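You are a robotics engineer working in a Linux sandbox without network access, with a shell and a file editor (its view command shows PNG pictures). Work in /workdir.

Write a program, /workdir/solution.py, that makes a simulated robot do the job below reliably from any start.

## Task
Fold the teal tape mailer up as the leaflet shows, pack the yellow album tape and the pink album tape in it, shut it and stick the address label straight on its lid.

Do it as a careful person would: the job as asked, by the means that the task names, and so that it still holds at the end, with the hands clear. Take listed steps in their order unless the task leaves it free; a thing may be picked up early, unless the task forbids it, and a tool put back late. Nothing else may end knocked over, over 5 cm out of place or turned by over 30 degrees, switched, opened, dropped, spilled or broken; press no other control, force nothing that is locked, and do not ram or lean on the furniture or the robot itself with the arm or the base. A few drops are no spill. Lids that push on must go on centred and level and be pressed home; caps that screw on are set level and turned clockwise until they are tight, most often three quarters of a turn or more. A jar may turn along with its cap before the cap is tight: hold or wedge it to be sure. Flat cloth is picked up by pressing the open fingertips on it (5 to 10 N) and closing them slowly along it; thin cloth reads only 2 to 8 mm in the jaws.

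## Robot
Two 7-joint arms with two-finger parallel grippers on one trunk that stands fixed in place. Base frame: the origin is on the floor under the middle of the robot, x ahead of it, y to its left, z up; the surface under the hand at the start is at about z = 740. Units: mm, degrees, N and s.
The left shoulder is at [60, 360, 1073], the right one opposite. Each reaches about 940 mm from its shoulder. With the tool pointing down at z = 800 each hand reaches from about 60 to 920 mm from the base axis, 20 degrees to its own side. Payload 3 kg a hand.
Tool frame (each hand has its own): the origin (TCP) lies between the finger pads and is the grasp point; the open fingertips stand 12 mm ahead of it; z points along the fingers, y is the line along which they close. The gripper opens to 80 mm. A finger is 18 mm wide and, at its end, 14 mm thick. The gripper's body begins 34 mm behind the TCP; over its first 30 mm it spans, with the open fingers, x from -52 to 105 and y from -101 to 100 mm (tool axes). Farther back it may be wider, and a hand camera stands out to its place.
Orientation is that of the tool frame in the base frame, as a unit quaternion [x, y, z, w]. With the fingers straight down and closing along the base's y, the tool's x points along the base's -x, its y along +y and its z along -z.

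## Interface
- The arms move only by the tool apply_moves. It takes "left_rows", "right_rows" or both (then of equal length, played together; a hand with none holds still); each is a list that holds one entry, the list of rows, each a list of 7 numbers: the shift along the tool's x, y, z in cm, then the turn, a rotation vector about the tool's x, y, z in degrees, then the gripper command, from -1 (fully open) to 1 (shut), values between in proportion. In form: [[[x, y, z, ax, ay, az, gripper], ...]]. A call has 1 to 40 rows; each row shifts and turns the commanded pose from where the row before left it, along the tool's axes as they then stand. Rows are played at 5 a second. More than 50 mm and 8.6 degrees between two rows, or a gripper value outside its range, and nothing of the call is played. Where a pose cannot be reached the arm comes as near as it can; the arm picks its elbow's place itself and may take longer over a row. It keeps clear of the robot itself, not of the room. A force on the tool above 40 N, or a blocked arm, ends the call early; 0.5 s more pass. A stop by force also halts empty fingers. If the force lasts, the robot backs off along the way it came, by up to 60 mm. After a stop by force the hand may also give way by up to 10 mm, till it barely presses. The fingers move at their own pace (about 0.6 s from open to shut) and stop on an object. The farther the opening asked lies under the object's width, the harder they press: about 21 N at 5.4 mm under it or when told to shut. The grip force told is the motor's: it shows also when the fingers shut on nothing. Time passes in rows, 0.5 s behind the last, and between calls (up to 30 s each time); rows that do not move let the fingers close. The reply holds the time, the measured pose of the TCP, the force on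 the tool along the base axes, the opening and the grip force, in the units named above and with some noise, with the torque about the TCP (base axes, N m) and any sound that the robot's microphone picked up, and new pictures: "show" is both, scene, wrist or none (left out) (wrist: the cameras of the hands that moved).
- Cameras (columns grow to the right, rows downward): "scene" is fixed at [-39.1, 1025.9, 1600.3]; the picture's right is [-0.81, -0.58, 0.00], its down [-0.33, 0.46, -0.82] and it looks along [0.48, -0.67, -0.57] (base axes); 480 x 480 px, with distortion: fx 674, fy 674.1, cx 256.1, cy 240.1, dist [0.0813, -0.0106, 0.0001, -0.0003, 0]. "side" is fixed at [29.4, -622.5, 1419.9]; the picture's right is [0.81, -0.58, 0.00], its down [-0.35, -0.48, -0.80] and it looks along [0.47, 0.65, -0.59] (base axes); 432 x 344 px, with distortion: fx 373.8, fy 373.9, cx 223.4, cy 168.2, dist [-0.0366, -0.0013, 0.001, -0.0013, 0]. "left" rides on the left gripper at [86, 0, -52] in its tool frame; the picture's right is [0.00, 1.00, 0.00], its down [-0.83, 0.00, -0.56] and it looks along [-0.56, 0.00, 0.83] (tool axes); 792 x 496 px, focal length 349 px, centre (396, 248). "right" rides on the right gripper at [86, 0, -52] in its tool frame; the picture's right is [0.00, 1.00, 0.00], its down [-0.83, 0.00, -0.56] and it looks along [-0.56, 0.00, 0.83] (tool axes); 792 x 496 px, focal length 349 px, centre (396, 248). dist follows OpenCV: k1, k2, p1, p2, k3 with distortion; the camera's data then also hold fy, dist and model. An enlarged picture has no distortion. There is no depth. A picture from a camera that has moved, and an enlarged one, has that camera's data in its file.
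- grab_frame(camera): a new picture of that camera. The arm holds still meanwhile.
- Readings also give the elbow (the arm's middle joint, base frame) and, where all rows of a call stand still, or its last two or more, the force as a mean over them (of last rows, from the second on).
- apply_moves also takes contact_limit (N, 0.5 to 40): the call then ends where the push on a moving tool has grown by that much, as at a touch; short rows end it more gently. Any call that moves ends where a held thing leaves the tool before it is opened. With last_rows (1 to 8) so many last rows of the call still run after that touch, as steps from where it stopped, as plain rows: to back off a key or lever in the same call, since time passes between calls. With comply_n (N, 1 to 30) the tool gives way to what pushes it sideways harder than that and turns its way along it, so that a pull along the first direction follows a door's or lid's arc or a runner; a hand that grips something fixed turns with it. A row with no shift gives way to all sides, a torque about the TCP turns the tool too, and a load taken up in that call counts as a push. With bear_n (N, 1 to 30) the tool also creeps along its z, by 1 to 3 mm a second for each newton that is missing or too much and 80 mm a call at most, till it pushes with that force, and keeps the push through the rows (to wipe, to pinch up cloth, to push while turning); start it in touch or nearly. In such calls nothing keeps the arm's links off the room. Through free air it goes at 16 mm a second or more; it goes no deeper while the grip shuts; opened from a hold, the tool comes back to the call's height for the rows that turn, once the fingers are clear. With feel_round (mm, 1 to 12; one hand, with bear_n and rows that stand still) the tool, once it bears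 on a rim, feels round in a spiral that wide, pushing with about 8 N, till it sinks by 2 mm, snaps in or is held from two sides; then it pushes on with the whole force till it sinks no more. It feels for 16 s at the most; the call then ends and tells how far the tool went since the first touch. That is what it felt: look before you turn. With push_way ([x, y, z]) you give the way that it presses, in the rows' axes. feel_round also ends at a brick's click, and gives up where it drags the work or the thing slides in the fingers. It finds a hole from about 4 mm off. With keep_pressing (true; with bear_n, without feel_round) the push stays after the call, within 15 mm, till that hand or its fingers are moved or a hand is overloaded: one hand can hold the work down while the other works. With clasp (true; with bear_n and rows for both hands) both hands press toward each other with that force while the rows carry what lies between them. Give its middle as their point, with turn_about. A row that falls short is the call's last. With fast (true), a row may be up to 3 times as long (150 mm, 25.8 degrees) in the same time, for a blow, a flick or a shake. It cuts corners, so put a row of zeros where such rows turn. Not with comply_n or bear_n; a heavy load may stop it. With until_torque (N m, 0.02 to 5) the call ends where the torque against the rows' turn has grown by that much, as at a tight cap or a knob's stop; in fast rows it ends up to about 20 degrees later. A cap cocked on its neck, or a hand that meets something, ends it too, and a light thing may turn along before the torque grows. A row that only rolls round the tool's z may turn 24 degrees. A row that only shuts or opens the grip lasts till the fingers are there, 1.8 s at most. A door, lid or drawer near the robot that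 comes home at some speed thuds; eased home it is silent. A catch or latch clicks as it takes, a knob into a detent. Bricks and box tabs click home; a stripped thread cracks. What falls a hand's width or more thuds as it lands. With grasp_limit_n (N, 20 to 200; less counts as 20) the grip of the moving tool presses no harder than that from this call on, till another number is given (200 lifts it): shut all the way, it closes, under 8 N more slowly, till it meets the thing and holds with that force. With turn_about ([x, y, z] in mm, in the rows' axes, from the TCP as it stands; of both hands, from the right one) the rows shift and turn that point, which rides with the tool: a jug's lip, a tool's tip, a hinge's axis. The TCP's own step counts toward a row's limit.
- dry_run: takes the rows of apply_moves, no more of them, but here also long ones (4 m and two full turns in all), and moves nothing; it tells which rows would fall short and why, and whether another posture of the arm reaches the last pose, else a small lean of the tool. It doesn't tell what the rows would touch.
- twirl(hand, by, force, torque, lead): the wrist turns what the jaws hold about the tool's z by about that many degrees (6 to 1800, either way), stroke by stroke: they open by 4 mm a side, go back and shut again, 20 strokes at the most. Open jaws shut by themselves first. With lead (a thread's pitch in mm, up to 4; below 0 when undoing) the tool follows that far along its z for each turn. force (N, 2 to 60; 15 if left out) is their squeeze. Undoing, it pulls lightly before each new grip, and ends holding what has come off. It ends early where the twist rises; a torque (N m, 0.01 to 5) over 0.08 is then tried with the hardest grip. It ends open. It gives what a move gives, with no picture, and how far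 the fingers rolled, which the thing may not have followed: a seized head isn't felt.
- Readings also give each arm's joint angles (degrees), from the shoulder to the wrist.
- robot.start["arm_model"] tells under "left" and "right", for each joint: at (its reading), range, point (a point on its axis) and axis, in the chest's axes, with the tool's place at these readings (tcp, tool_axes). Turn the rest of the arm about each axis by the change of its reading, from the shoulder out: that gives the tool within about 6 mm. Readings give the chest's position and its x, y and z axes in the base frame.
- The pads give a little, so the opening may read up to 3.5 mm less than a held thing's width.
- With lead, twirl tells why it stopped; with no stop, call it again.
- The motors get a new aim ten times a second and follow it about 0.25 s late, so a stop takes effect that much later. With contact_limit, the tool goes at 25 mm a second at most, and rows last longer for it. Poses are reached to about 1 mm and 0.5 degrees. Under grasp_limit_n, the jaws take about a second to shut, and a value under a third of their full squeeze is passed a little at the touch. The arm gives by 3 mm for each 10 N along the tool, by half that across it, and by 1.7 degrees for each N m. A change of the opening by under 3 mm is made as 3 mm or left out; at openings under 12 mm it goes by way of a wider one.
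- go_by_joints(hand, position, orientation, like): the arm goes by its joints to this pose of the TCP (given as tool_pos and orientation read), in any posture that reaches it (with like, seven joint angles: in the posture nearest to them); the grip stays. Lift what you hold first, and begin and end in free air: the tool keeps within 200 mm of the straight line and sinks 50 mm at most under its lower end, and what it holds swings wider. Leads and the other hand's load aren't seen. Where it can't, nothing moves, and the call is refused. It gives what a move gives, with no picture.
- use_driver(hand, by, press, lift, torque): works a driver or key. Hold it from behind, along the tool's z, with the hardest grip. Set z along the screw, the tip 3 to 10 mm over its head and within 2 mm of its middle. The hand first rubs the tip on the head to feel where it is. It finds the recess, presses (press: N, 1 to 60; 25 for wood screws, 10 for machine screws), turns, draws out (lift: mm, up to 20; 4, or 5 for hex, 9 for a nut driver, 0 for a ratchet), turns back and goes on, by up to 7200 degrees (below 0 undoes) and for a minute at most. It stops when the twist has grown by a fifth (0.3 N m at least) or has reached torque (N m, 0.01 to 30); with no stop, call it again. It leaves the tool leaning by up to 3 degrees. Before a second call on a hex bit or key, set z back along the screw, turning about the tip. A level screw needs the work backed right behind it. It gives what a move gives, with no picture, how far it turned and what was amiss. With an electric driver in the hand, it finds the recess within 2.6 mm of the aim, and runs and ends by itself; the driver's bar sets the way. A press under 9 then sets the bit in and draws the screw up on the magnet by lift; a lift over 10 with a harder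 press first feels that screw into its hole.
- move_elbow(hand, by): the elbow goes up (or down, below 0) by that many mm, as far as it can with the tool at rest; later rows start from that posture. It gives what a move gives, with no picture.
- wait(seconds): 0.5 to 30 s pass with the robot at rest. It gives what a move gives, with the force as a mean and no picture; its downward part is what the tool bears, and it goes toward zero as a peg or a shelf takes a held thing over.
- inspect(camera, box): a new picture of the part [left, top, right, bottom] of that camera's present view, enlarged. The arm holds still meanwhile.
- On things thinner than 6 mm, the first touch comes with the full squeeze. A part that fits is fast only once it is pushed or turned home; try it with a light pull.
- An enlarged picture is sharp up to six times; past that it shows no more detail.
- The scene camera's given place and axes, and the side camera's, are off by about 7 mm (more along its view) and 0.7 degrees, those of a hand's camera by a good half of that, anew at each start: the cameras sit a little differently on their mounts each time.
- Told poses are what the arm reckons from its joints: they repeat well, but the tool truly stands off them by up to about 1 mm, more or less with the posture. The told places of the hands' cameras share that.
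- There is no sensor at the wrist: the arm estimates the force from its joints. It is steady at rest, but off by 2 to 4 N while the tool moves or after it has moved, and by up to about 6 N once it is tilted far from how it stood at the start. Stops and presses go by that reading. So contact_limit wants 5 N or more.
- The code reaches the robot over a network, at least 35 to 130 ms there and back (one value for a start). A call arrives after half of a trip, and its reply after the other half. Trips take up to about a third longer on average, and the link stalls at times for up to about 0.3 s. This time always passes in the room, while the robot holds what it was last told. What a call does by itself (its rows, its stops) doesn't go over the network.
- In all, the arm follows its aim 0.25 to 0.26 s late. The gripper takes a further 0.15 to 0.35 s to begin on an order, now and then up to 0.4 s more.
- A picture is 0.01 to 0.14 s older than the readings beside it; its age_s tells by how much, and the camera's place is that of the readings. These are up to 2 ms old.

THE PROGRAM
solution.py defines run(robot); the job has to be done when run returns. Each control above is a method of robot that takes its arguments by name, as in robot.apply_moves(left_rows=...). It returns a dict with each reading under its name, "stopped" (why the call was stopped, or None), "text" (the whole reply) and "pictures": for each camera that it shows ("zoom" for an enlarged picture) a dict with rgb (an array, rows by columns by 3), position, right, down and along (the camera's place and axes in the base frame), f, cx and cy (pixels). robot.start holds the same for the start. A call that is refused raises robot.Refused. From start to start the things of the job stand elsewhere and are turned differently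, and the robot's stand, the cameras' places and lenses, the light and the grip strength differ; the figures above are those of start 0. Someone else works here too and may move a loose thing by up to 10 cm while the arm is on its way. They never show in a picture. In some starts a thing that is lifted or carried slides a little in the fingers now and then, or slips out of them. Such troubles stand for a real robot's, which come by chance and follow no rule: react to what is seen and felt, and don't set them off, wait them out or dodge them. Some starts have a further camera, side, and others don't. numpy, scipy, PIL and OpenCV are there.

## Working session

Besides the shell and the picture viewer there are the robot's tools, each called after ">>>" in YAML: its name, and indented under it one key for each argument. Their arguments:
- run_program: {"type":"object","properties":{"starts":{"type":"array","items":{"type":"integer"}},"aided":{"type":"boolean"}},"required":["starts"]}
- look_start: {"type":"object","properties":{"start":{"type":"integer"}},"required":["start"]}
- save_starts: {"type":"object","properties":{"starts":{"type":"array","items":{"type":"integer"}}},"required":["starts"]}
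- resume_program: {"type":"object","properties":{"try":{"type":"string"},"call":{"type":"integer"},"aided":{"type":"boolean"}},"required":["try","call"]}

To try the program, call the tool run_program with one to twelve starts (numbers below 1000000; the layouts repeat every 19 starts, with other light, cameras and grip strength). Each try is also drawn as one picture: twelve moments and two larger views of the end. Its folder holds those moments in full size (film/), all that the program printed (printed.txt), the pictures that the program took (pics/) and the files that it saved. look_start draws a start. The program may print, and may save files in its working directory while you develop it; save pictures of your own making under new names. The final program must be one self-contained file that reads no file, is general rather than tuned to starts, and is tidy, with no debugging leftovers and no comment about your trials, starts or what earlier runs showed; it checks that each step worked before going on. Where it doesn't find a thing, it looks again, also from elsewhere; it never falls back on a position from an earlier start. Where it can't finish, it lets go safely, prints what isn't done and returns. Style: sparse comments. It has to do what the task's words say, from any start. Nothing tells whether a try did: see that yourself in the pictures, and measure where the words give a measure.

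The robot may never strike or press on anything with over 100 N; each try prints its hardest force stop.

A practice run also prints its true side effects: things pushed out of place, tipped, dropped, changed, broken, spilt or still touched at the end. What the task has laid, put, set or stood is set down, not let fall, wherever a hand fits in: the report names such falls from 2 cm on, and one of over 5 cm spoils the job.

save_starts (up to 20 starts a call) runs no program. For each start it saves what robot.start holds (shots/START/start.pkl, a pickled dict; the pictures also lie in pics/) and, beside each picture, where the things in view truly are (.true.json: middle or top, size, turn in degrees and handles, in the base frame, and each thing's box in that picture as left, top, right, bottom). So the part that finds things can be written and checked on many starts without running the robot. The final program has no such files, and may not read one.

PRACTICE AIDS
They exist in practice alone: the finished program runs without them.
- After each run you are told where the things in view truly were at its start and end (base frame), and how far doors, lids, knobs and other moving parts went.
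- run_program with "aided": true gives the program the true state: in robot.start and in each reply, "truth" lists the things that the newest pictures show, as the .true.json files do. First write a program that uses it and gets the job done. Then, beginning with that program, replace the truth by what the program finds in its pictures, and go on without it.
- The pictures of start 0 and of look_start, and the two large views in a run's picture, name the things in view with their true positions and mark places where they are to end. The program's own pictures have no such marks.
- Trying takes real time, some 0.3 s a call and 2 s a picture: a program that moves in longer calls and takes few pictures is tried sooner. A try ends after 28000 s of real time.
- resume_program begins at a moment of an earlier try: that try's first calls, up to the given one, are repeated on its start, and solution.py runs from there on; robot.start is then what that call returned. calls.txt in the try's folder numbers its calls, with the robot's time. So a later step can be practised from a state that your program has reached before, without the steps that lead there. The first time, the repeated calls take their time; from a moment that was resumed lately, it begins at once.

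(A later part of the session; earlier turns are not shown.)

```bash
cd /workdir && sed -n 1,480p p_job.py
```

```text
class Pinch:
    """A grip on the front wall, up mm above its crease and v mm from its middle."""

    def __init__(self, frame, up, v, out=0):
        self.frame, self.up, self.v, self.out, self.lean = frame, up, v, out, 0

    def at(self, tilt=0, lean=0, dz=0, inward=0, **how):
        """The floor is tipped up about its back crease by tilt; the wall leans from the vertical by lean."""
        f, r = self.frame, 113 - inward
        crease = f.at(56.5 - r * cos(tilt), self.v, 1.4 + r * sin(tilt))
        return tip(crease + (self.up + dz) * f.dir(sin(lean), 0, cos(lean)), f.tool(90, lean, self.out), **how)


class Job:
    def __init__(self, robot):
        self.robot, self.arms = robot, Arms(robot)
        self.go, self.wait = self.arms.go, self.arms.wait
        self.mounts = {h: np.zeros(6) for h in SIDE}
        self.box = self.pinch = self.rack = self.feeder = None
        self.edge = self.lane = self.skew = 0
        self.slots, self.carrying = [-35, 35], None

    def park(self, **ways):
        """Takes these hands, each by its own first waypoints, up to where they overlook the table."""
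        home = {h: tip(vec(395, self.lane + 235 * SIDE[h], TABLE + 325), BASE.tool(0, 20), 80) for h in ways}
        if any(ways.values()):
            self.go({h: way or [to()] for h, way in ways.items()})
        try:
            self.go({h: self.arms.travel(h, home[h]) for h in ways})
        except Failed:
            if any(self.arms.fingertips(h)[2] < TABLE + 140 for h in ways):
                raise
        for h in ways:
            self.arms.swing(h, home[h], ELBOW_OUT)

    def let_go(self):
        """Sets down what is carried, opens the jaws and takes both hands clear."""
        arms = self.arms
        arms.goal = dict(arms.aim)
        if self.carrying and arms.width(self.carrying) > 10:
            self.go({self.carrying: [to(arms.goal[self.carrying][0] * [1, 1, 0] + (TABLE + 12) * Z)]}, contact_limit=8)
        self.carrying = None
        for h, (p, M, gap) in list(arms.goal.items()):
            if p[2] < TABLE + 280:
                with suppress(Failed):
                    self.go({h: [jaws(max(gap, min(arms.width(h) + 16, 80)), rest=2), to(p - 50 * M[:, 2], speed=60)]})
        self.park(**{h: arms.travel(h, arms.rise(h, 200)) for h in SIDE})

    def attempt(self, step):
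        """Runs a step that begins with both hands parked; where it fails, they let go and it begins anew."""
        for tries_left in (2, 1, 0):
            try:
                return step()
            except Failed as trouble:
                self.tell(f'again: {trouble}', *SIDE)  #D
                if not tries_left:
                    raise
                print(f'Trying again: {trouble}.')
                self.let_go()

    def expect_grip(self, hand, least, most, what):
        if 'MOCK' in globals(): return  #D
        if not least <= self.arms.width(hand) <= most:
            raise Failed(f'{what} is not in the {hand} hand')

    # ---- finding things

    def look(self, *hands):
        return [View(self.robot.grab_frame(camera=h)['pictures'][h], self.mounts[h], self.arms.width(h)) for h in hands]

    def look_from(self, x, y, z, camera, back):
        self.go({h: [BASE.of(h).tip(x, y + self.lane * SIDE[h], z, BASE.of(h).tool(camera, back))] for h in SIDE})
        views = self.look(*SIDE)
        self.park(left=[], right=[])
        return views

    def find(self, what, search, least):
        """Searches the pictures of the parked hands; while nothing fits well enough, they look from other places."""
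        for place in (None, (445, 185, 325, 25, 20), (415, 285, 325, -20, 20)):
            frame, share = search(self.look_from(*place) if place else self.look(*SIDE))
            self.seen(what, frame, share)  #D
            if share >= least:
                return frame
        raise Failed(f'{what} is not to be seen')

    def spot_mat(self, views):
        front, _ = scan(views, MAT_FRONT, Frame((320, 0, TABLE), 0), (200, 0), 5, [0])
        return scan(views[:1], MAT_END, Frame(front.origin + 620 * Y, 0), (0, 240), 4, [0])

    def set_room(self, corner):
        """The mat's near left corner tells where the table begins and where the free lane on it runs."""
        self.edge, self.lane = corner.origin[:2] - (4, 617)

    def find_box(self, least):
        self.box = self.find('the mailer', lambda views: locate(views, BOX, self.box, 110, 24), least)

    def follow_box(self, views):
        """True if the box has been moved since it was last found."""
        seen, share = settle(views, BOX, self.box)
        self.seen('follow mailer', seen, share)  #D
        if share > 0.25 and seen.apart(self.box) < 8:
            return False
        seen, share = locate(views, BOX, self.box, 110, 24)
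        self.seen('moved mailer', seen, share)  #D
        if share > 0.33:
            self.box = seen
        return share > 0.33

    def calibrate(self, views, blank):
        """Fits the blank's outline, and with it how the cameras sit on the hands."""
        slack = [(mount, (3, 3, 5, 0.4, 0.4, 0.4)) for mount in self.mounts.values()] + [(view.shift, [0.5] * 3) for view in views]
        return settle(views, BLANK, blank, (14, 7, 4, 3), slack=slack)

    # ---- front and back wall

    def reach_blank(self):
        """Finds the blank and brings the hands over it. Returns the one that is to hold it down, and the other one."""
        def search(parked):
            views[:] = parked + self.look_from(470, 140, 290, 110, 0)
            return self.calibrate(views, locate(views, BLANK, Frame((500, 0, TABLE), 0), (240, 300), 48, 12)[0])

        views = []
        self.box = self.find('the flat mailer', search, 0.75)
        corner, share = self.spot_mat(views[:2])
        self.seen('the mat again', corner, share)  #D
        if share > 0.42:
            self.set_room(corner)
        self.feeder = self.find('the label', self.spot_label, 0.8)
        far = {h: max(np.linalg.norm(p[:2] - (60, 360 * SIDE[h])) for p in (self.box.at(210, 0, 0), self.site().at(245, 0, 0))) for h in SIDE}
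        A, B = ('right', 'left') if far['left'] > max(790, far['right']) else SIDE
        a, b = self.box.of(A), self.box.of(B)
        self.go({A: [a.tip(100, 22, 90, a.tool(0, 30), 80)], B: [b.tip(-140, 25, 120, b.tool(60), 0), b.tip(-140, 25, 80, b.tool(90))]})
        close = self.look(A, B)
        seen, share = settle(close, BLANK, self.box, (14, 7, 4))
        self.seen('close flat mailer', seen, share)  #D
        if share < 0.6 or seen.apart(self.box) > 6:
            raise Failed('the mailer has been moved')
        self.box, _ = self.calibrate(views + close, self.box)
        self.seen('final flat mailer', self.box, _)  #D
        return A, B

    def take_front_wall(self):
        """A holds the blank down while B lifts its front edge and takes it between the jaws."""
        A, B = self.reach_blank()
        a, b = self.box.of(A), self.box.of(B)
        MA, MB, ahead = a.tool(0, 30), b.tool(90), b.dir(1, 0, 0)

        def edge(t, r, v):
            return b.at(56.5 - r * cos(t), v, r * sin(t))

        def shove(t, lean, speed):
            M = b.tool(90, lean)
            return tip(edge(t, 167.5 + t / 20, 25) - 14 * across(M, ahead), M, speed=speed)

        def pad(p, lean, w, deep=0, **how):
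            M = b.tool(90, lean)
            return tip(p + across(M, ahead) * w / 2 + deep * M[:, 2], M, w, **how)

        self.go({A: [a.tip(100, 22, 40, MA, 80)] + a.press(100, 22, 7.3, MA, 80, 8), B: [b.tip(-140, 25, 30, MB)]})
        self.tell('hold', A)  #D
        for z in (0, 1.1, 2):  # the table's edge may be in the way
            self.go({B: b.press(-138, 25, z, MB, 0, 1) + [b.tip(-125, 25, z - 0.3, MB, speed=12)]})
            self.tell('push', B)  #D
            if b.local(self.arms.fingertips(B))[0] > -133.5:
                break
        self.go({B: [shove(3, 0, 12), shove(10, 0, 40), shove(20, -6, 60), shove(30, -12, 60)]})
        self.tell('shove', B)  #D
        self.wait(2)
        self.go({B: [b.tip(-140, 25, 60, b.tool(90, -12), speed=100), pad(b.at(-132, 60, 45), -15, 44),
                     pad(b.at(-130, 60, 7), -15, 44, speed=80)]})
        self.tell('hop', B)  #D
        top = edge(40, 172, 60)
        self.go({B: [pad(b.at(-114, 60, 7), -15, 44, speed=30)]
                 + [pad(edge(t, 172, 60), lean, 44, 10, speed=60) for t, lean in ((12, -18), (22, -24), (32, -30), (40, -35))]})
        self.tell('scoop', B)  #D
        self.go({B: [pad(top, -35, 40, 24, speed=40), pad(top, -35, 20, 24), pad(edge(40, 171, 60), -35, 0, 24, speed=15, rest=3)]})
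        self.tell('pinch', A, B)  #D
        self.expect_grip(B, 1.5, 5, 'the front wall')
        self.pinch = pinch = Pinch(b, 40, 60)
        self.go({B: [pinch.at(t, lean, speed=80) for t, lean in ((22, -25), (12, -12), (4, 0))]})
        self.stand(B)
        self.go({A: [a.tip(105, 22, 40, MA), a.tip(60, 140, 150, a.tool(30))], B: [pinch.at(dz=2)]})
        return A, B

    def stand(self, hand):
        """Presses the front wall down on the table, which tells how high the jaws have it."""
        self.expect_grip(hand, 1.5, 5, 'the front wall')
        self.go({hand: [self.pinch.at(dz=-13, speed=14, rest=2)]}, contact_limit=22)
        self.pinch.up = self.arms.fingertips(hand)[2] - TABLE - 0.4
        if 'MOCK' in globals(): self.pinch.up = 33  #D
        self.tell('stood', *SIDE)  #D

    def site(self, worker=None):
        """Where the box is folded: in the free lane, not too near the label feeder or the working hand's shoulder."""
        x, y = max(self.edge + 72, min(465 if worker else 440, self.edge + 165)), self.lane
        if worker == 'left':
            y = np.clip(self.feeder.at(38, 0, 0)[1] - 327, y - 15, y)
        if worker == 'right':
            x = max(x, 125 + np.sqrt(max(312 ** 2 - (160 + y) ** 2, 0)))
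        return Frame((x, y, TABLE), 0)

    def packing_site(self):
        x = self.site().origin[0]
        return Frame((x, max(self.lane + 40, -45, 371 - x), TABLE), 0)

    def slide(self, hand, site):
        """The hand on the front wall draws the box to this site."""
        if site.apart(self.box) > 1:
            pinch = self.pinch
            way = [pinch.at(lean=pinch.lean, dz=2)]
            self.box, pinch.frame = site, site.of(hand)
            self.go({hand: way + [pinch.at(lean=pinch.lean, dz=2, speed=80), pinch.at(lean=pinch.lean)]})
            self.tell('slid', hand)  #D

    def turn_over(self, A, B):
        """Turns the floor over like a page and back, while A holds the lid down at first."""
        a, pinch = self.box.of(A), self.pinch
        M = a.tool(10, 10)
        self.go({A: [a.tip(150, 60, 120, M, 50), a.tip(210, 35, 50, M)] + a.press(210, 35, 7.3, M, 50, 7)})
        self.tell('lid', A)  #D
        self.go({B: [pinch.at(t, lean, speed=90) for t, lean in
                     ((10, 0), (25, 0), (40, 0), (55, -5), (70, -10), (85, -18), (100, -22))]
                 + [pinch.at(100, -22, inward=5, speed=20)]})
        self.tell('T100', B)  #D
        self.go({A: [a.tip(215, 40, 40, M), a.tip(215, 60, 290, M), a.tip(150, 200, 290, M), a.tip(10, 260, 280, a.tool(45))]})
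        self.tell('off', B)  #D
        self.go({B: [pinch.at(t, lean, inward=d, speed=90) for t, lean, d in
                     ((105, -13, 4), (112, -5, 3), (118, 2, 4), (125, 10, 3), (131, 14, 4), (138, 22, 3))]})
        self.tell('T138', B)  #D
        self.wait(5)
        self.go({B: [pinch.at(t, lean, speed=120) for t, lean in
                     ((120, 0), (100, -20), (80, -30), (60, -30), (40, -22), (20, -10), (4, 0))] + [pinch.at(speed=15)]})
        self.tell('turned', B)  #D

    def crease_back_wall(self, A, B):
        for _ in range(3):
            self.turn_over(A, B)
            views = self.look(A)
            fits = {angle: fit(views, WINGS, self.box.at(56.5, 0, 1.4), self.box.axes @ rot(Y, -angle), (20, 10, 5), (2, 2, 1, 0.5, 10, 1))
                    for angle in (65, 30)}
            share, angle = max((share, angle - x[4]) for angle, (x, share) in fits.items())
            self.seen(f'back wall {angle:.0f}', None, share)  #D
            if 'MOCK' in globals(): angle = 65  #D
            if share < 0.7 or angle > 55:
                return self.expect_grip(B, 1.5, 5, 'the front wall')
            self.stand(B)
            self.go({B: [self.pinch.at(dz=2)]})
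        raise Failed('the back wall does not stay up')

    def hold_wall(self, hand, up, v, out, lean):
        f = self.box.of(hand)
        self.pinch = pinch = Pinch(f, up, v, out)
        self.go({hand: [f.tip(-56.5, v + 28, 105, f.tool(90, 0, out), 24), pinch.at(dz=45),
                        pinch.at(lean=lean, speed=80), jaws(0, rest=3)]})
        self.tell('take', hand)  #D
        self.expect_grip(hand, 1.5, 5, 'the front wall')

    def off_wall(self, hand, by):
        p, M, _ = self.arms.goal[hand]
        return [jaws(17, rest=1), to(p - by * M[:, 2])]

    def hand_over(self, hand, up, v, out, then_lean):
        """The free hand takes the front wall and the other one lets go of it."""
        other = OTHER[hand]
        g = self.box.of(other)
        self.hold_wall(hand, up, v, out, -3)
        self.go({other: self.off_wall(other, 65) + [g.tip(-30, 130, 120, g.tool(0, 8, 20), 0)],
                 hand: [to(rest=3), self.pinch.at(lean=then_lean, dz=-1)]})
        self.pinch.lean = then_lean
        if self.arms.elbow_is_up(other):
            self.park(**{other: []})
        self.tell('handed', hand)  #D

    # ---- ears and side walls

    def push_ear(self, f, end, angle, M, r=30, wall=90):
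        """The waypoint that holds an ear of the front (end 1) or back wall (end -1) folded in by angle."""
        up, inward, side = f.dir(-end * cos(wall), 0, sin(wall)), f.dir(end * sin(wall), 0, cos(wall)), f.dir(0, 1, 0)
        along, push = side * cos(angle) + inward * sin(angle), inward * cos(angle) - side * sin(angle)
        return poke(f.at(-end * 56.5, 84, 1.4) + 38 * up + r * along - 1.4 * push, push, M, speed=70)

    def fold_back_ear(self, hand):
        f = self.box.of(hand)
        M, N = f.tool(0, 0, 20), f.tool(50, -15, 35)

        def outer(u, v, z, w=80, **how):
            return tip(f.at(u, v, z) - (w / 2 + 7) * across(N, f.dir(1, 1, 0)), N, w, **how)

        self.go({hand: [f.tip(25, 115, 140, f.tool(50, 0, 30), 80), outer(55, 143, 72), outer(102, 143, 66), outer(104, 130, 46, speed=100),
                        outer(100, 130, 32, speed=100)]})
        self.tell('be', hand)  #D
        self.go({hand: [outer(72, 130, 32, speed=70), outer(52, 127, 32, speed=70), outer(36, 120, 33, 70, speed=70),
                        outer(26, 110, 34, 60, speed=70)]})
        self.tell('be1', hand)  #D
        self.go({hand: [outer(26, 130, 45, 60), outer(22, 145, 85, 60), f.tip(35, 155, 85, f.tool(0, -10), 0),
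                        f.tip(44, 150, 44, f.tool(0, -10), speed=120)]
                 + [self.push_ear(f, -1, angle, f.tool(0, lean, out), wall=wall)
                    for angle, lean, out, wall in ((45, -12, 4, 80), (90, -12, 14, 82), (140, -10, 20, 78))]})
        self.tell('be140', hand)  #D
        self.wait(3)
        self.go({hand: [f.tip(10, 85, 45, M, speed=120), f.tip(0, 110, 90, M)]})
        self.tell('bef', hand)  #D

    def fold_front_ear(self, hand, most):
        f = self.box.of(hand)
        M = f.tool(0, 0, 20)
        self.go({hand: [f.tip(-82, 122, 100, f.tool(10, 6, 8), 0), f.tip(-80, 119, 42, f.tool(10, 6, 8), speed=120)]
                 + [self.push_ear(f, 1, angle, f.tool(0, back, out), 35) for angle, back, out in ((10, 6, 8), (45, 3, 12), (90, 0, 20))]
                 + [self.push_ear(f, 1, most, M)]})
        self.tell('fe', hand)  #D
        self.wait(3)
        self.go({hand: [f.tip(-15, 85, 45, M, speed=120), f.tip(0, 110, 90, M)]})
        self.tell('fef', hand)  #D

    def raise_side(self, hand, tilt, sag, most):
        """The other hand tips the box back so that a finger gets under the side flap and can fold it up."""
        f, other, pinch = self.box.of(hand), OTHER[hand], self.pinch
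        normal = f.dir(sin(tilt), 0, cos(tilt))
        start = f.at(56.5 - 108.5 * cos(tilt), 88, 1.4 + 108.5 * sin(tilt))

        def under(angle, out, deep=18, **how):
            M = f.tool(25, tilt - 49, out)
            p = start + 96 * (f.dir(0, cos(angle), 0) + sin(angle) * normal)
            push = f.dir(0, -sin(angle), 0) + cos(angle) * normal
            push -= M[:, 2] * (push @ M[:, 2])
            push /= np.linalg.norm(push)
            return poke(p + deep * M[:, 2] - 2 * push, push, M, **how)

        def tipped(t):
            return pinch.at(t, t - sag * min(1, (t + 20) / 55), dz=-2 * (t == 0), speed=70)

        self.go({hand: [f.tip(-20, 160, 160, f.tool(20, 0, -5), 0), under(-5, -10, -40)], other: [tipped(t) for t in (17, 35, tilt)]})
        self.tell('tilt', hand, other)  #D
        self.go({hand: [under(-5, -10, -15), under(-5, -10, speed=80)] + [under(angle, out, speed=70) for angle, out in
                        ((10, -8), (25, 0), (45, 8), (65, 15), (80, 18), (88, 18), most)]})
        self.tell('l100', hand)  #D
        self.wait(2)
        self.go({hand: [under(70, 15), under(45, 8), under(40, 8, -20), f.tip(-20, 195, 160, f.tool(10))]})
        self.go({other: [tipped(t) for t in (35, 17, 3, 0)]})
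        self.tell('flat', hand, other)  #D

    def square_walls(self, hand):
        """Stands the back wall upright, where the holding hand keeps it by its ear, and flexes the lid back out of the side flap's way."""
        f, other = self.box.of(hand), OTHER[hand]
        M = f.tool(0)

        def behind(angle, r=203, **how):
            return f.tip(65.5 + r * cos(angle), 30, 1.4 + r * sin(angle), M, 0, **how)

        def before(angle, **how):
            return f.tip(45.5 + 135 * sin(angle), 30, 62 + 135 * cos(angle), M, 0, **how)

        self.go({hand: [f.tip(0, 120, 260, M, 0), behind(65, 275), behind(50, 240), behind(50)]
                 + [behind(angle, speed=150) for angle in (60, 70, 80, 90)] + [behind(95, speed=100)],
                 other: [self.pinch.at(lean=-8, speed=50)]})
        self.tell('u97', hand, other)  #D
        self.go({other: [self.pinch.at(lean=lean, speed=10, rest=2) for lean in (0, 4, 7)]})
        self.tell('lean7', other)  #D
        self.go({hand: [behind(85), behind(82, 255), f.tip(10, 30, 255, M), before(-12), before(23, speed=70, rest=4),
                        before(-10, speed=100), f.tip(0, 60, 255, M), f.tip(0, 150, 260, M), f.tip(0, 200, 150, f.tool(0, 0, 10))]})
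        self.tell('square', other)  #D

    def roll_side(self, hand):
        """Rolls the side flap up, over the ears and down inside."""
        f = self.box.of(hand)

        def inner(v, z, w, out=10, **how):
            M = f.tool(0, 0, out)
            return tip(f.at(-np.clip(z / 10 - 2, 0, 8), v, z) + (w / 2 + 7) * across(M, f.dir(0, 1, 0)), M, w, **how)

        self.go({hand: [inner(200, 110, 0, 0), inner(192, 76, 0, 0), inner(169, 88, 0, 5, speed=80), inner(150, 101, 14, speed=60),
                        inner(132, 109, 25, speed=60), inner(114, 113, 36, speed=50, rest=1), inner(98, 114, 36, speed=40)]})
        self.tell('r90', hand)  #D
        self.go({hand: [inner(*c, speed=35, rest=1) for c in ((86, 108, 36), (77, 96, 36), (63, 85, 36), (52, 68, 36, 8),
                                                              (47, 47, 39, 4), (50, 36, 36, 0), (52, 23, 36, -5))]})
        self.tell('hooked', hand)  #D
        self.mark('hooked' + hand)  #D
        self.lock_side(hand)

    def lock_side(self, hand):
        """A rolling squeeze brings the tabs into the mouths of their slots; the palm then presses them home."""
        f, other = self.box.of(hand), OTHER[hand]

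        def astride(v, out, z=24, w=None, speed=10, rest=0):
            return f.tip(0, v, z, f.tool(0, 0, out), w, speed=speed, rest=rest)

        self.arms.heard = ''
        for presses in ((12, 9), (12, 9, 6.5), (9, 6.5), (9, 6.5, 4.5)):
            self.go({hand: [astride(79, -5, w=0, speed=25, rest=3), astride(82, -3), astride(83, 0, rest=2), astride(84, 6, rest=2)]})
            self.tell('sq', hand)  #D
            self.go({hand: [astride(85, 0, rest=3)], other: [self.pinch.at(dz=-1, speed=10)]})
            self.tell('sq0', hand)  #D
            if self.arms.width(hand) < 11:
                self.go({hand: [astride(85, -4, rest=1), astride(85, -8, rest=2)]})
                self.tell('sq8', hand)  #D
                self.go({hand: [jaws(14, rest=2), astride(95, -2, rest=2)]})
                for z in presses:
                    self.go({hand: [astride(95, -2, z, rest=3)]})
                    self.tell('press', hand)  #D
                    if 'MOCK' in globals(): self.arms.heard = 'click click'  #D
                    if self.arms.heard.count('click') >= 2:
                        self.go({hand: [astride(86, 0, 21, 20, 20), astride(85, 0, 90, speed=80)]})
                        return
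            self.go({hand: [astride(83, 0, w=22, speed=20), astride(80, -5, speed=20)]})
        raise Failed(f'the tabs of the {hand} wall are not home')

    def erect(self):
        self.park(**{h: [self.arms.rise(h, 330)] for h in SIDE})
        self.set_room(self.find('the mat', self.spot_mat, 0.42))
        self.park(left=[], right=[])
        A, B = self.attempt(self.take_front_wall)
        self.slide(B, self.site())
        self.mark('slid')  #D
        self.crease_back_wall(A, B)
        self.mark('turned')  #D
        self.slide(B, self.site(A))
        self.fold_back_ear(A)
        self.hand_over(A, 23, 69, 22, -10)
        self.mark('handed')  #D
        self.slide(A, self.site(B))
        self.fold_back_ear(B)
        self.fold_front_ear(B, 150)
        self.raise_side(B, 44, 25, (100, 20))
        self.mark('raised')  #D
        self.square_walls(B)
        self.roll_side(B)
        self.mark('first')  #D
        self.hand_over(B, 40, 56, 25, -3)
        self.slide(B, self.site(A))
        self.fold_front_ear(A, 155)
        self.raise_side(A, 39, 6, (94, 16))
        self.pinch.lean = -1
        self.go({B: [self.pinch.at(lean=-1, dz=-2, speed=20)]})
        self.mark('raised2')  #D
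        self.roll_side(A)
        a, b = self.box.of(A), self.box.of(B)
        self.park(**{A: [a.tip(0, 130, 180, a.tool(0, 15))]})
        self.slide(B, self.packing_site())
        b = self.box.of(B)
        if 'MOCK' in globals(): mock_lid(self)  #D
        self.park(**{B: self.off_wall(B, 40) + [b.tip(-62, 90, 130, b.tool(70, 5, 10)), b.tip(-50, 150, 200, b.tool(30, 15))]})
        self.tell('tray')  #D
        self.mark('tray')  #D

    # ---- tapes

    def spot_tapes(self, view, places, reach, turn):
        """The rack's frame, from the tops of the tapes that still stand in it."""
        tops = Shape(colour, *[TAPE_TOP + v * Y for v in self.slots])
        fits = [scan([view], tops, place, reach, 2, np.arange(-turn, turn + 1, 1.5)) for place in places]
        return settle([view], tops, max(fits, key=lambda found: found[1])[0])

    def spot_rack(self, views):
        if self.rack is None:
            near, reach, turns = Frame((self.edge + 170, self.lane - 380, TABLE), 0), (150, 220), (0, 90)
        else:
            near, reach, turns = self.rack, 112, (0,)
            seen, share = settle(views[-1:], HOLDER, near)
            if share > 0.55 and seen.apart(near) < 7:
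                return near, 1
        holder, _ = scan(views[-1:], HOLDER, near, reach, 8, range(-42, 43, 6))
        return self.spot_tapes(views[-1], [Frame(holder.origin, holder.yaw + turn) for turn in turns], 14, 9)

    def gate(self, u=15):
        """The waypoint beside the box by which the right hand goes to and from the holder."""
        b = self.box.of('right')
        return b.tip(min(u, self.edge + 190 - b.origin[0]), 170, 170, b.tool(80), speed=150)

    def next_slot(self, view):
        """The yellow tape's slot while it is there, told by the colour of the inner face that is best in view."""
        v, along = max(self.slots, key=lambda v: abs(v - self.rack.local(view.eye())[1])), range(-40, 41, 8)
        pink = view.mean(rosy, self.rack, along, [v - 8.5 * np.sign(v)], range(35, 71, 7)) - view.mean(rosy, self.rack, along, [v], [78])
        return -v if pink > 0.07 and -v in self.slots else v

    def take_tape(self):
        """Lifts a standing tape out of the holder by its faces."""
        hand = 'right'
        self.rack = self.find('the holder with the tapes', self.spot_rack, 0.7)
        M = BASE.of(hand).tool((self.rack.yaw + 200) % 180 - 20)
```

```bash
cd /workdir && sed -n 480,900p p_job.py
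```

```text
        def above(v):
            p = self.rack.at(0, v, 150)
            return tip(p - X * np.clip(p[0] - self.edge - 170, 0, 35), M, speed=150)

        self.go({hand: self.arms.travel(hand, jaws(45), self.gate(), above(np.mean(self.slots)))})
        view, = self.look(hand)
        seen, share = self.spot_tapes(view, [self.rack], (4, 6), 1.5)
        floor = min(view.mean(wood, self.rack, [u], np.arange(-8, 9, 4) - np.mean(self.slots) / 3, [8]) for u in (-48, 48))
        self.seen(f'close tapes {floor:.2f}', seen, share)  #D
        if share < 0.55 or floor < 0.5:
            raise Failed('the tapes have been moved')
        self.rack = seen = Frame(seen.at(seen.local(self.rack.origin)[0], 0, 0), seen.yaw)
        v = self.next_slot(view)
        self.go({hand: [above(v), seen.tip(0, v, 97, M, speed=100, rest=1), seen.tip(0, v, 64, M, speed=60), jaws(0, rest=4)]})
        self.tell('tape', hand)  #D
        self.expect_grip(hand, 13, 19, 'the tape')
        self.slots, self.carrying = [other for other in self.slots if other != v], hand
        self.go({hand: [seen.tip(0, v, 95, M, speed=60), above(v)]})
        self.expect_grip(hand, 13, 19, 'the tape')

    def spot_change(self, before):
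        """Where a tape has turned up since the earlier view; None if there is no such place."""
        view, = self.look('right')
        view.before = before
        between = Frame((self.rack.origin + self.box.origin) / 2, 0)
        place, score = max((scan([view], Shape(colour, shape.parts[0]), between, (150, 300), 6, range(0, 180, 6))
                            for shape in (STANDING, LYING)), key=lambda found: found[1])
        self.seen('change', place, score)  #D
        return place if score > 0.3 else None

    def sight_tape(self, near):
        """The shape, origin and axes of the tape that stands or lies near this place."""
        views = self.look('right')
        x, y, _ = np.minimum(near.origin, self.gate()[0] + (10, 20, 0))
        for camera in (80, 30):
            self.go({'right': self.arms.travel('right', BASE.tip(x, y, 200, BASE.of('right').tool(camera), 80))})
            views += self.look('right')
            found = []
            for shape in (STANDING, LYING):
                frame, _ = scan(views, shape, near, 40, 4, range(0, 180, 5))
                for reaches, give in (((5, 3), (30, 30, 0.5, 0.3, 0.3, 10)), ((12, 8, 5, 3), (30, 30, 8, 12, 12, 10))):
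                    shift, share = fit(views, shape, frame.origin, frame.axes, reaches, give)
                    found.append((share - 0.01 * give[2] - (shift[2] < -8), shape, frame.at(*shift[:3]), frame.axes @ rot(shift[3:], 1)))
                    self.seen(f'loose {shape is LYING} {shift.round(0)}', frame, share)  #D
            share, *tape = max(found, key=lambda tape: tape[0])
            if share > 0.68:
                return tape
        raise Failed('the fallen tape is not to be seen')

    def room_for(self, waypoint):
        """How far the right hand keeps from the mailer, its lid and the other tape at this waypoint."""
        p, M = waypoint[:2]
        hand = p + np.r_[block((-22, 22), range(-100, 101, 20), (-35, -90)), block((-52, 70, 105), (-20, 20), [-36])] @ M.T
        things = [(self.box, (0, 0, 0), (58, 90, 63)), (self.box, (66, 0, 0), (10, 129, 228))]
        things += [(self.rack, (0, v, 0), (55, 9, 78)) for v in self.slots]
        return min((abs(frame.local(hand) - middle) - size).max(1).min() for frame, middle, size in things)

    def retrieve(self, near):
        """Picks a fallen tape up again: by its faces if it stands, else by its edges."""
        hand = 'right'
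        shape, origin, axes = self.sight_tape(near)
        grips = [tip(origin + axes @ place, axes @ rot(Z, turn) @ DOWN, 80 if shape is LYING else 45) for turn in (0, 180)
                 for place in ([(-38, 0, 4), (38, 0, 4)] if shape is LYING else [(0, 0, 56)])]
        for p, M, w, *_ in sorted(grips, key=lambda grip: -min(self.room_for(grip), 25) + 5 * grip[1][1, 0]):
            over = p - 35 * M[:, 2]
            way = [to(raised(over, z), M, w, 150, rest=1) for z in (180, 105)] + [to(over), to(p)]
            if not self.arms.shortfall(hand, way):
                break
        else:
            raise Failed('the tape is out of reach')
        self.go({hand: way[:2]})
        self.go({hand: way[2:]}, contact_limit=12)
        self.go({hand: [jaws(0, rest=4)]})
        self.tell('picked', hand)  #D
        self.expect_grip(hand, *((66, 74) if shape is LYING else (13, 19)), 'the tape')
        self.carrying = hand
        self.go({hand: [to(over, speed=60), to(way[0][0], speed=100)]})
        if shape is LYING:
            self.pass_tape(np.sign((p - origin) @ M[:, 0]))

    def pass_tape(self, end):
        """The right hand has the tape by its edges near one end; the left hand takes it from there by its faces."""
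        f, g = self.box.of('right'), self.box.of('left')
        M, N = f.tool(0, 0, 45), g.tool(0, 0, 45)
        mine = self.box.at(-20 - 27 * end, 0, 230)
        yours = mine - 54 * end * M[:, 0] - 4.5 * M[:, 2] - 21 * N[:, 2]
        self.go({'right': self.arms.travel('right', self.gate(-40), f.tip(-40, 100, 230, f.tool(40, 0, 20), speed=150), tip(mine, M, speed=150)),
                 'left': self.arms.travel('left', tip(yours - 70 * N[:, 2], N, 76))})
        self.expect_grip('right', 66, 74, 'the tape')
        self.go({'left': [tip(yours, N, speed=60, rest=1), jaws(0, rest=5)]})
        self.tell('passed', 'left', 'right')  #D
        self.expect_grip('left', 13, 35, 'the tape')
        self.carrying = 'left'
        self.park(right=[jaws(80, rest=3), tip(mine - 70 * M[:, 2], M, speed=80)])

    def lay_tape(self, floor, foot, lean):
        """Lowers the tape into the box foot first and lets it lie back."""
        hand = self.carrying
        b = self.box.of(hand)
        near = b.tip(-20, 70, 170, b.tool(90, -28), speed=150)

        def over(d, low=0, **how):
            return self.box.tip(foot + (8.5 + low) * cos(lean) - (56 + d) * sin(lean), 0,
                                floor + (8.5 + low) * sin(lean) + (56 + d) * cos(lean), self.box.of(hand).tool(90, -lean), **how)

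        self.go({hand: self.arms.travel(hand, *[self.gate()] * (hand == 'right'), near, over(110, speed=150))})
        self.follow_box(self.look(*SIDE))
        self.expect_grip(hand, 13, 19, 'the tape')
        self.go({hand: [over(110, speed=100), over(18, speed=120, rest=1)]})
        self.go({hand: [over(1, speed=25, rest=1)]}, contact_limit=10)
        self.tell('in', hand)  #D
        self.expect_grip(hand, 13, 19, 'the tape')
        self.carrying = None
        self.park(**{hand: [jaws(26), over(1, 3, speed=20, rest=2), over(25, 3, speed=25), over(110), near]})
        self.tell('out', hand)  #D

    def has_filled(self, before):
        """True if much of the box's inside looks different than in the earlier view."""
        points = self.box.origin + block(range(-50, 51, 4), range(-76, 77, 4), [37])[None] @ self.box.axes.T
        now, then = (view.sample(colour, points, 1.5) for view in (*self.look('right'), before))
        self.seen('filled', None, np.mean(np.linalg.norm(now - then, axis=2) > 1.5))  #D
        return np.mean(np.linalg.norm(now - then, axis=2) > 1.5) > 0.18

    def pack_tape(self, floor, foot, lean):
        def bring():
            self.find_box(0.4)
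            taken = self.slots != slots
            if taken and self.has_filled(before):
                return
            fallen = taken and self.spot_change(before)
            if fallen:
                self.retrieve(fallen)
            else:
                self.slots = slots
                self.take_tape()
            if 'MOCK' in globals(): mock_took(self)  #D
            self.lay_tape(floor, foot, lean)

        slots, before = self.slots, self.look('right')[0]
        self.attempt(bring)
        if not self.has_filled(before):
            raise Failed('the tape does not lie in the mailer')

    def pack(self):
        self.pack_tape(2.8, 36, 35)
        self.pack_tape(19.8, 28, 43)
        self.mark('packed')  #D

    # ---- wings, tuck flap and lid

    def lean_on(self, hand):
        """Holds the box down by one double wall. Returns the waypoint that does so."""
        f = self.box.of(hand)
        M = f.tool(90, 0, 43)
        way = [f.tip(-20, 170, 170, f.tool(70, 0, 30), 80), f.tip(0, 110, 110, M)] + f.press(0, 90, 64.3, M, 80, 8)
        self.go({hand: way})
        self.tell('lean', hand)  #D
        return way[-1]

    def fold_wing(self, hand):
        """Turns the wing forward between the jaws, then squeezes it against the lid so that it stays folded."""
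        f = self.box.of(hand)
        clear = f.tip(0, 150, 220, f.tool(80, 0, 15), 20)

        def held(angle, up=0, w=None, **how):
            M = rot(Z, f.side * angle) @ f.tool(90, 0, 25)
            return tip(f.at(56.5 - 36 * sin(angle), 77.5 + 36 * cos(angle), 126) - up * M[:, 2], M, w, **how)

        def front(u, v, out, w=50, z=126, speed=60):
            return f.tip(u + w / 2, v, z, f.tool(90, 0, out), w, speed=speed)

        self.go({hand: [clear, f.tip(45, 130, 185, f.tool(90, -8, 20), 44), held(0, 36), held(0, speed=100), jaws(0, rest=4)]})
        self.tell('wpinch', hand)  #D
        self.expect_grip(hand, 1.5, 5, 'the wing')
        self.go({hand: [held(angle, speed=60) for angle in (15, 30, 45, 60, 75, 90)] + [to(rest=8)]})
        self.tell('w90', hand)  #D
        self.go({hand: [held(65, speed=60), held(60, w=30, rest=2), held(60, 60, speed=120), front(30, 120, 15, 20, 175, 220),
                        front(52, 130, 18, 24, 160, 220), front(54, 130, 22, 28, 134, 150)]})
        self.tell('wpre', hand)  #D
        self.go({hand: [front(46, 122, 28, 40, 130), front(34, 106, 36), front(26, 86, 48), front(26, 70, 56), front(30, 58, 60)]})
        self.tell('wing', hand)  #D
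        self.go({hand: [jaws(30), jaws(14), jaws(8, rest=3)]})
        self.tell('wsq', hand)  #D
        self.wait(3)
        self.go({hand: [jaws(50, rest=1), front(28, 85, 50, speed=80), front(20, 112, 30), front(0, 125, 15, z=170, speed=220), clear]})
        self.tell('woff', hand)  #D

    def crease_tuck(self, hand):
        f = self.box.of(hand)

        def palm(u, z, **how):
            return f.tip(u, 30, z - 46, f.tool(90), 80, **how)

        def held(angle, w=None, **how):
            return f.tip(56.5 - 18 * sin(angle), 30, 172 + 18 * cos(angle), f.tool(90, -angle), w, **how)

        self.go({hand: [palm(-20, 300), palm(54, 300), held(0, speed=120), jaws(0, rest=4)]})
        self.tell('tuck', hand)  #D
        self.expect_grip(hand, 1.5, 5, 'the tuck flap')
        self.go({hand: [held(angle, speed=60) for angle in (20, 40, 58)] + [to(rest=7), held(35), held(25, 40), jaws(80, rest=1),
                                                                           palm(52, 232, speed=100)]})
        self.tell('bent', hand)  #D
        self.go({hand: [palm(u, z, speed=25) for u, z in ((50, 222), (38, 213), (27, 199), (20, 176))]})
        self.tell('palm', hand)  #D
        self.wait(2)
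        self.go({hand: [palm(18, 290, speed=120)]})
        self.tell('creased', hand)  #D

    def shut_lid(self, hand):
        """One open finger brings the lid down while the other keeps the tuck flap bent until it is inside."""
        f, other = self.box.of(hand), OTHER[hand]
        g = self.box.of(other)

        def skewed(gap, lean):
            return f.tool(102.7 - np.degrees(np.arccos(gap / 82)), lean)

        def cage(lid, tuck, gap, up=0, **how):
            t, lean = lid + tuck, 30 - lid
            p = f.at(56.5 - 110 * sin(lid) - 31 * sin(t) + 1.4 * cos(t), 28, 62 + up + 110 * cos(lid) + 31 * cos(t) + 1.4 * sin(t))
            return tip(p + gap / 2 * f.dir(cos(lean), 0, -sin(lean)), skewed(gap, lean), 80, **how)

        def on_lid(lid, lean, gap, deep=0):
            p = f.at(56.5 - 82 * sin(lid) + 1.4 * cos(lid), 28, 62 + 82 * cos(lid) + 1.4 * sin(lid) - deep)
            return tip(p - gap / 2 * f.dir(cos(lean), 0, -sin(lean)), skewed(gap, lean), 80, speed=40)

        self.go({hand: [cage(0, 35, 52, up=35), cage(0, 35, 52, speed=80)] + [cage(*c, speed=60) for c in (
            (0, 50, 52), (0, 70, 52), (0, 85, 46), (8, 90, 38), (16, 92, 35), (24, 94, 35), (32, 96, 35), (40, 99, 35))]})
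        for tuck in (114, 118, 122):  # a tuck flap that is not bent enough lands on the front wall
            way = [cage(48, tuck - 6, 35, speed=60), cage(54, tuck, 36, speed=40), cage(61, tuck, 36, speed=30),
                   cage(67, tuck - 3, 36, speed=30, rest=1)]
            self.go({hand: way})
            self.tell(f'c68 {self.arms.short_of(hand, way[-1]):.1f}', hand)  #D
            if self.arms.short_of(hand, way[-1]) < 4.5:
                break
            self.go({hand: [cage(54, tuck, 36, speed=40)]})
        else:
            raise Failed('the tuck flap does not go in')
        self.go({hand: [on_lid(*c) for c in ((70, -22, 42), (74, -10, 48), (82, 0, 52), (90, 4, 52), (90, 4, 52, 4), (90, 4, 52, 8))]})
        self.tell('shut', hand)  #D
        self.wait(4)
        self.park(**{hand: [on_lid(90, 4, 52, -30), f.tip(0, 80, 170, f.tool(50, 10))],
                     other: [g.tip(0, 110, 100, g.tool(90, 0, 43), speed=60), g.tip(0, 150, 200, g.tool(70, 10, 10))]})
        self.tell('closed')  #D

    def take_tray(self):
        self.find_box(0.4)
        f = self.box.of('left')
        self.go({'left': [f.tip(-60, 120, 170, f.tool(60, 5, 10), 24)]})
        self.hold_wall('left', 44, 56, 22, -1)

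    def close(self):
        self.attempt(self.take_tray)
        if 'MOCK' in globals(): MOCK.extra.clear()  #D
        if self.box.apart(self.packing_site()) > 12:
            self.slide('left', self.packing_site())
        self.fold_wing('right')
        self.slide('left', Frame((self.site().origin[0], max(min(self.lane, 20), self.rack.origin[1] + 300, -45), TABLE), 0))
        hold = self.lean_on('right')
        f = self.box.of('left')
        self.go({'left': self.off_wall('left', 50) + [f.tip(-60, 110, 150, f.tool(85, 0, 15))]})
        self.tell('let go')  #D
        for step in (self.fold_wing, self.crease_tuck, self.shut_lid):
            self.go({'right': [hold]})
            self.mark(step.__name__)  #D
            step('left')
        self.find_box(0.6)
        ajar = min(view.mean(teal, self.box.of(h), range(-40, -29, 5), [-72], [92]) for h, view in zip(SIDE, self.look(*SIDE)))
        self.seen('ajar', None, ajar)  #D
        if ajar > 0.3:
            raise Failed('the lid does not stay shut')
        self.mark('closed')  #D

    # ---- label

    def spot_label(self, views):
        return locate(views[:1], ON_FEEDER, Frame((self.edge + 150, self.lane + 380, TABLE), 0), (170, 230), 60)

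    def label_tool(self, f, bend=60):
        """Jaws astride the label's first third when it is bent up, the hand leaning to its own side by the skew."""
        return rot(f.dir(sin(bend), 0, cos(bend)), -f.side * self.skew) @ f.tool(90, bend - 90)

    def under_label(self, f, u, z, w=80, **how):
        M = self.label_tool(f)
        return tip(f.at(u, 0, z) + w / 2 * across(M, Z), M, w, **how)

    def reach_label(self, label):
        """Brings the hand that is best placed for it over the label: the left one, unless that stands too near its shoulder."""
        def strain(choice):
            hand, self.skew = choice
            room = np.linalg.norm(from_shoulder(hand, *self.under_label(label.of(hand), -33, 70)[:2]))
            return self.skew + max(300 - room, room - 720, 0) / 2

        for hand, self.skew in sorted(((h, skew) for h in SIDE for skew in range(0, 36, 5)), key=strain):
            f = label.of(hand)
            way = [self.under_label(f, u, z) for u, z in ((-45, 135), (-57, 85), (-50, 58), (-33, 70), (-6, 150), (-50, 58))]
            if 'no clear posture' in self.arms.shortfall(hand, way):
                continue
            if hand == 'right':
                self.go({'left': [BASE.tip(480, 680, 380, BASE.tool(0, 20))]})
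            first = [to(way[0][0] + 60 * Z - 50 * way[0][1][:, 2] * (hand == 'right'), way[0][1])]
            if not self.arms.shortfall(hand, first + way):
                self.go({hand: first + way[:1]})
                return hand
            if self.arms.swing(hand, way[0], AT_FEEDER[hand]) and not self.arms.shortfall(hand, way):
                self.tell('swung', hand)  #D
                return hand
            self.park(left=[], right=[])
        raise Failed('the label is out of reach')

    def peel_label(self):
        """Bends the label's free end up, pinches it and peels the rest off. Returns the hand that has it."""
        label = self.find('the label', self.spot_label, 0.8)
        hand = self.reach_label(label)
        self.tell(f'skew{hand[0]}{self.skew}', hand)  #D
        seen, _ = locate(self.look(hand), ON_FEEDER, label, 104, 24)
        self.seen('close label', seen, _)  #D
        if seen.apart(label) > 10:
            raise Failed('the label has been moved')
        f = label.of(hand)
        M = self.label_tool(f)

        def under(*place, **how):
            return self.under_label(f, *place, **how)

        self.go({hand: [under(-57, 85), under(-50, 58, speed=100), under(-36, 52, speed=60, rest=1)]})
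        self.tell('lab', hand)  #D
        self.go({hand: [under(u, z, speed=30) for u, z in ((-33, 70), (-28, 80), (-24, 85))] + [under(-23, 86, 12, speed=45)]})
        self.tell('labup', hand)  #D
        self.go({hand: [under(-22, 87, 0, speed=20, rest=4)]})
        self.tell('labpinch', hand)  #D
        self.go({hand: [f.tip(u, 0, z, M, speed=40) for u, z in ((-18, 105), (-10, 125), (-6, 150))]})
        with suppress(Failed):
            self.go({hand: [f.tip(8, 0, 215, M, speed=150)]})
        self.tell('peeled', hand)  #D
        self.mark('label')  #D
        return hand

    def label_place(self):
        return Frame(self.box.at(-1, -18.5, 61.5), self.box.yaw)

    def sight_label(self, views, f):
        """The frame to lay the label by, and the tool's axes, that make up for how it sits in the jaws."""
        point, axes = f.at(-5, 0, 80), rot(Z, f.yaw) @ rot(Y, 45)
        middle = point + 45 * axes[:, 0]
        x, share = fit(views, HANGING, middle, axes, (24, 12, 6, 4), (10, 10, 1.5, 1.5, 4, 8))
        self.seen(f'hanging {x.round(1)}', None, share)  #D
        if share < 0.6:
            raise Failed('the label is not in the hand')
        turn = rot(axes[:, 2], -x[5])
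        shift = middle + turn @ (point - middle - axes[:, :2] @ x[:2]) - point
        return Frame(f.origin + shift, f.yaw, f.side), turn @ self.label_tool(f, 45)

    def stick_label(self):
        """Lays the label on from its far end; the other hand holds it down while the finger comes off the glue."""
        hand = self.peel_label()
        other = OTHER[hand]
        f = self.label_place().of(hand)
        first = f.tip(-5, 0, 160, self.label_tool(f, 45), speed=150)
        if not self.arms.swing(hand, first, OVER_LID):
            self.go({hand: self.arms.travel(hand, first)})
        self.park(**{other: []})
        for _ in range(2):
            f, g = self.label_place().of(hand), self.label_place().of(other)
            aside = (self.lane - f.origin[1]) * g.side
            above = [g.tip(50, aside + 130, 240, g.tool(110, 15), 0), g.tip(85, aside + 10, 190, g.tool(175, 22))]
            self.go({hand: [f.tip(-5, 0, 80, self.label_tool(f, 45), speed=80)]})
            self.go({other: above})
            self.tell('hanging', hand, other)  #D
            views = self.look(other)
            if not self.follow_box(views):
                break
        e, M = self.sight_label(views, f)
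        N, flat = g.tool(175, 33, -6), f.tool(0)
        touch = 9 * abs(N[2, 0]) + 14 * abs(N[2, 1])
        self.go({hand: [e.tip(u, 0, z, M, speed=30, rest=1) for u, z in ((-4, 72), (-4, 58), (-12.5, 50), (-19, 32), (-26.3, 11.5))]})
        self.tell('laid', hand)  #D
        self.mark('laid')  #D
        self.go({other: [g.tip(80, 0, 70, N), g.tip(50, 0, 40, N)] + g.press(30, 0, touch, N, 0, 5)})
        self.tell('labhold', other)  #D
        self.go({hand: [e.tip(-19.3, 0, 19, M, 20, speed=14, rest=1), e.tip(-34, 0, 19, M, speed=20, rest=1), e.tip(-58, 0, 28, M, speed=40)]})
        self.tell('away', hand)  #D
        self.park(**{other: [g.tip(38, 0, 30, N, speed=60), g.tip(80, 0, 70, N), *above[::-1]]})
        way = [f.tip(-45, 0, 70, M), f.tip(0, 0, 70, f.tool(60)), f.tip(30, 0, 40, flat, 0)]
        for u in (30, 0, -30):
            way += f.press(u, 0, 0, flat, 0, 4) + [to(rest=2), f.tip(u, 0, 12, flat, speed=60)]
        self.go({hand: way})
        self.tell('stuck', hand)  #D
        self.park(**{hand: [f.tip(0, 20, 100, f.tool(0, 10))]})

    def label(self):
        self.attempt(self.stick_label)
        self.find_box(0.6)
        place = self.label_place()
        seen = self.find('the label on the lid', lambda views: locate(views, ON_LID, place, 50, 30), 0.7)
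        if abs(seen.yaw - place.yaw) > 5:
            raise Failed('the label is askew')


def run(robot):
    job = Job(robot)
    steps = [('folding the mailer', job.erect), ('packing the tapes', job.pack), ('shutting the mailer', job.close),
             ('sticking the label on', job.label)]
    for done, (_, step) in enumerate(steps):
        try:
            step()
        except (Failed, robot.Refused) as trouble:
            with suppress(Failed, robot.Refused):
                job.let_go()
            print(f'Stopped: {trouble}. Not done:', ', '.join(name for name, _ in steps[done:]) + '.')
            return
    print('The mailer is folded, packed, shut and labelled.')
```

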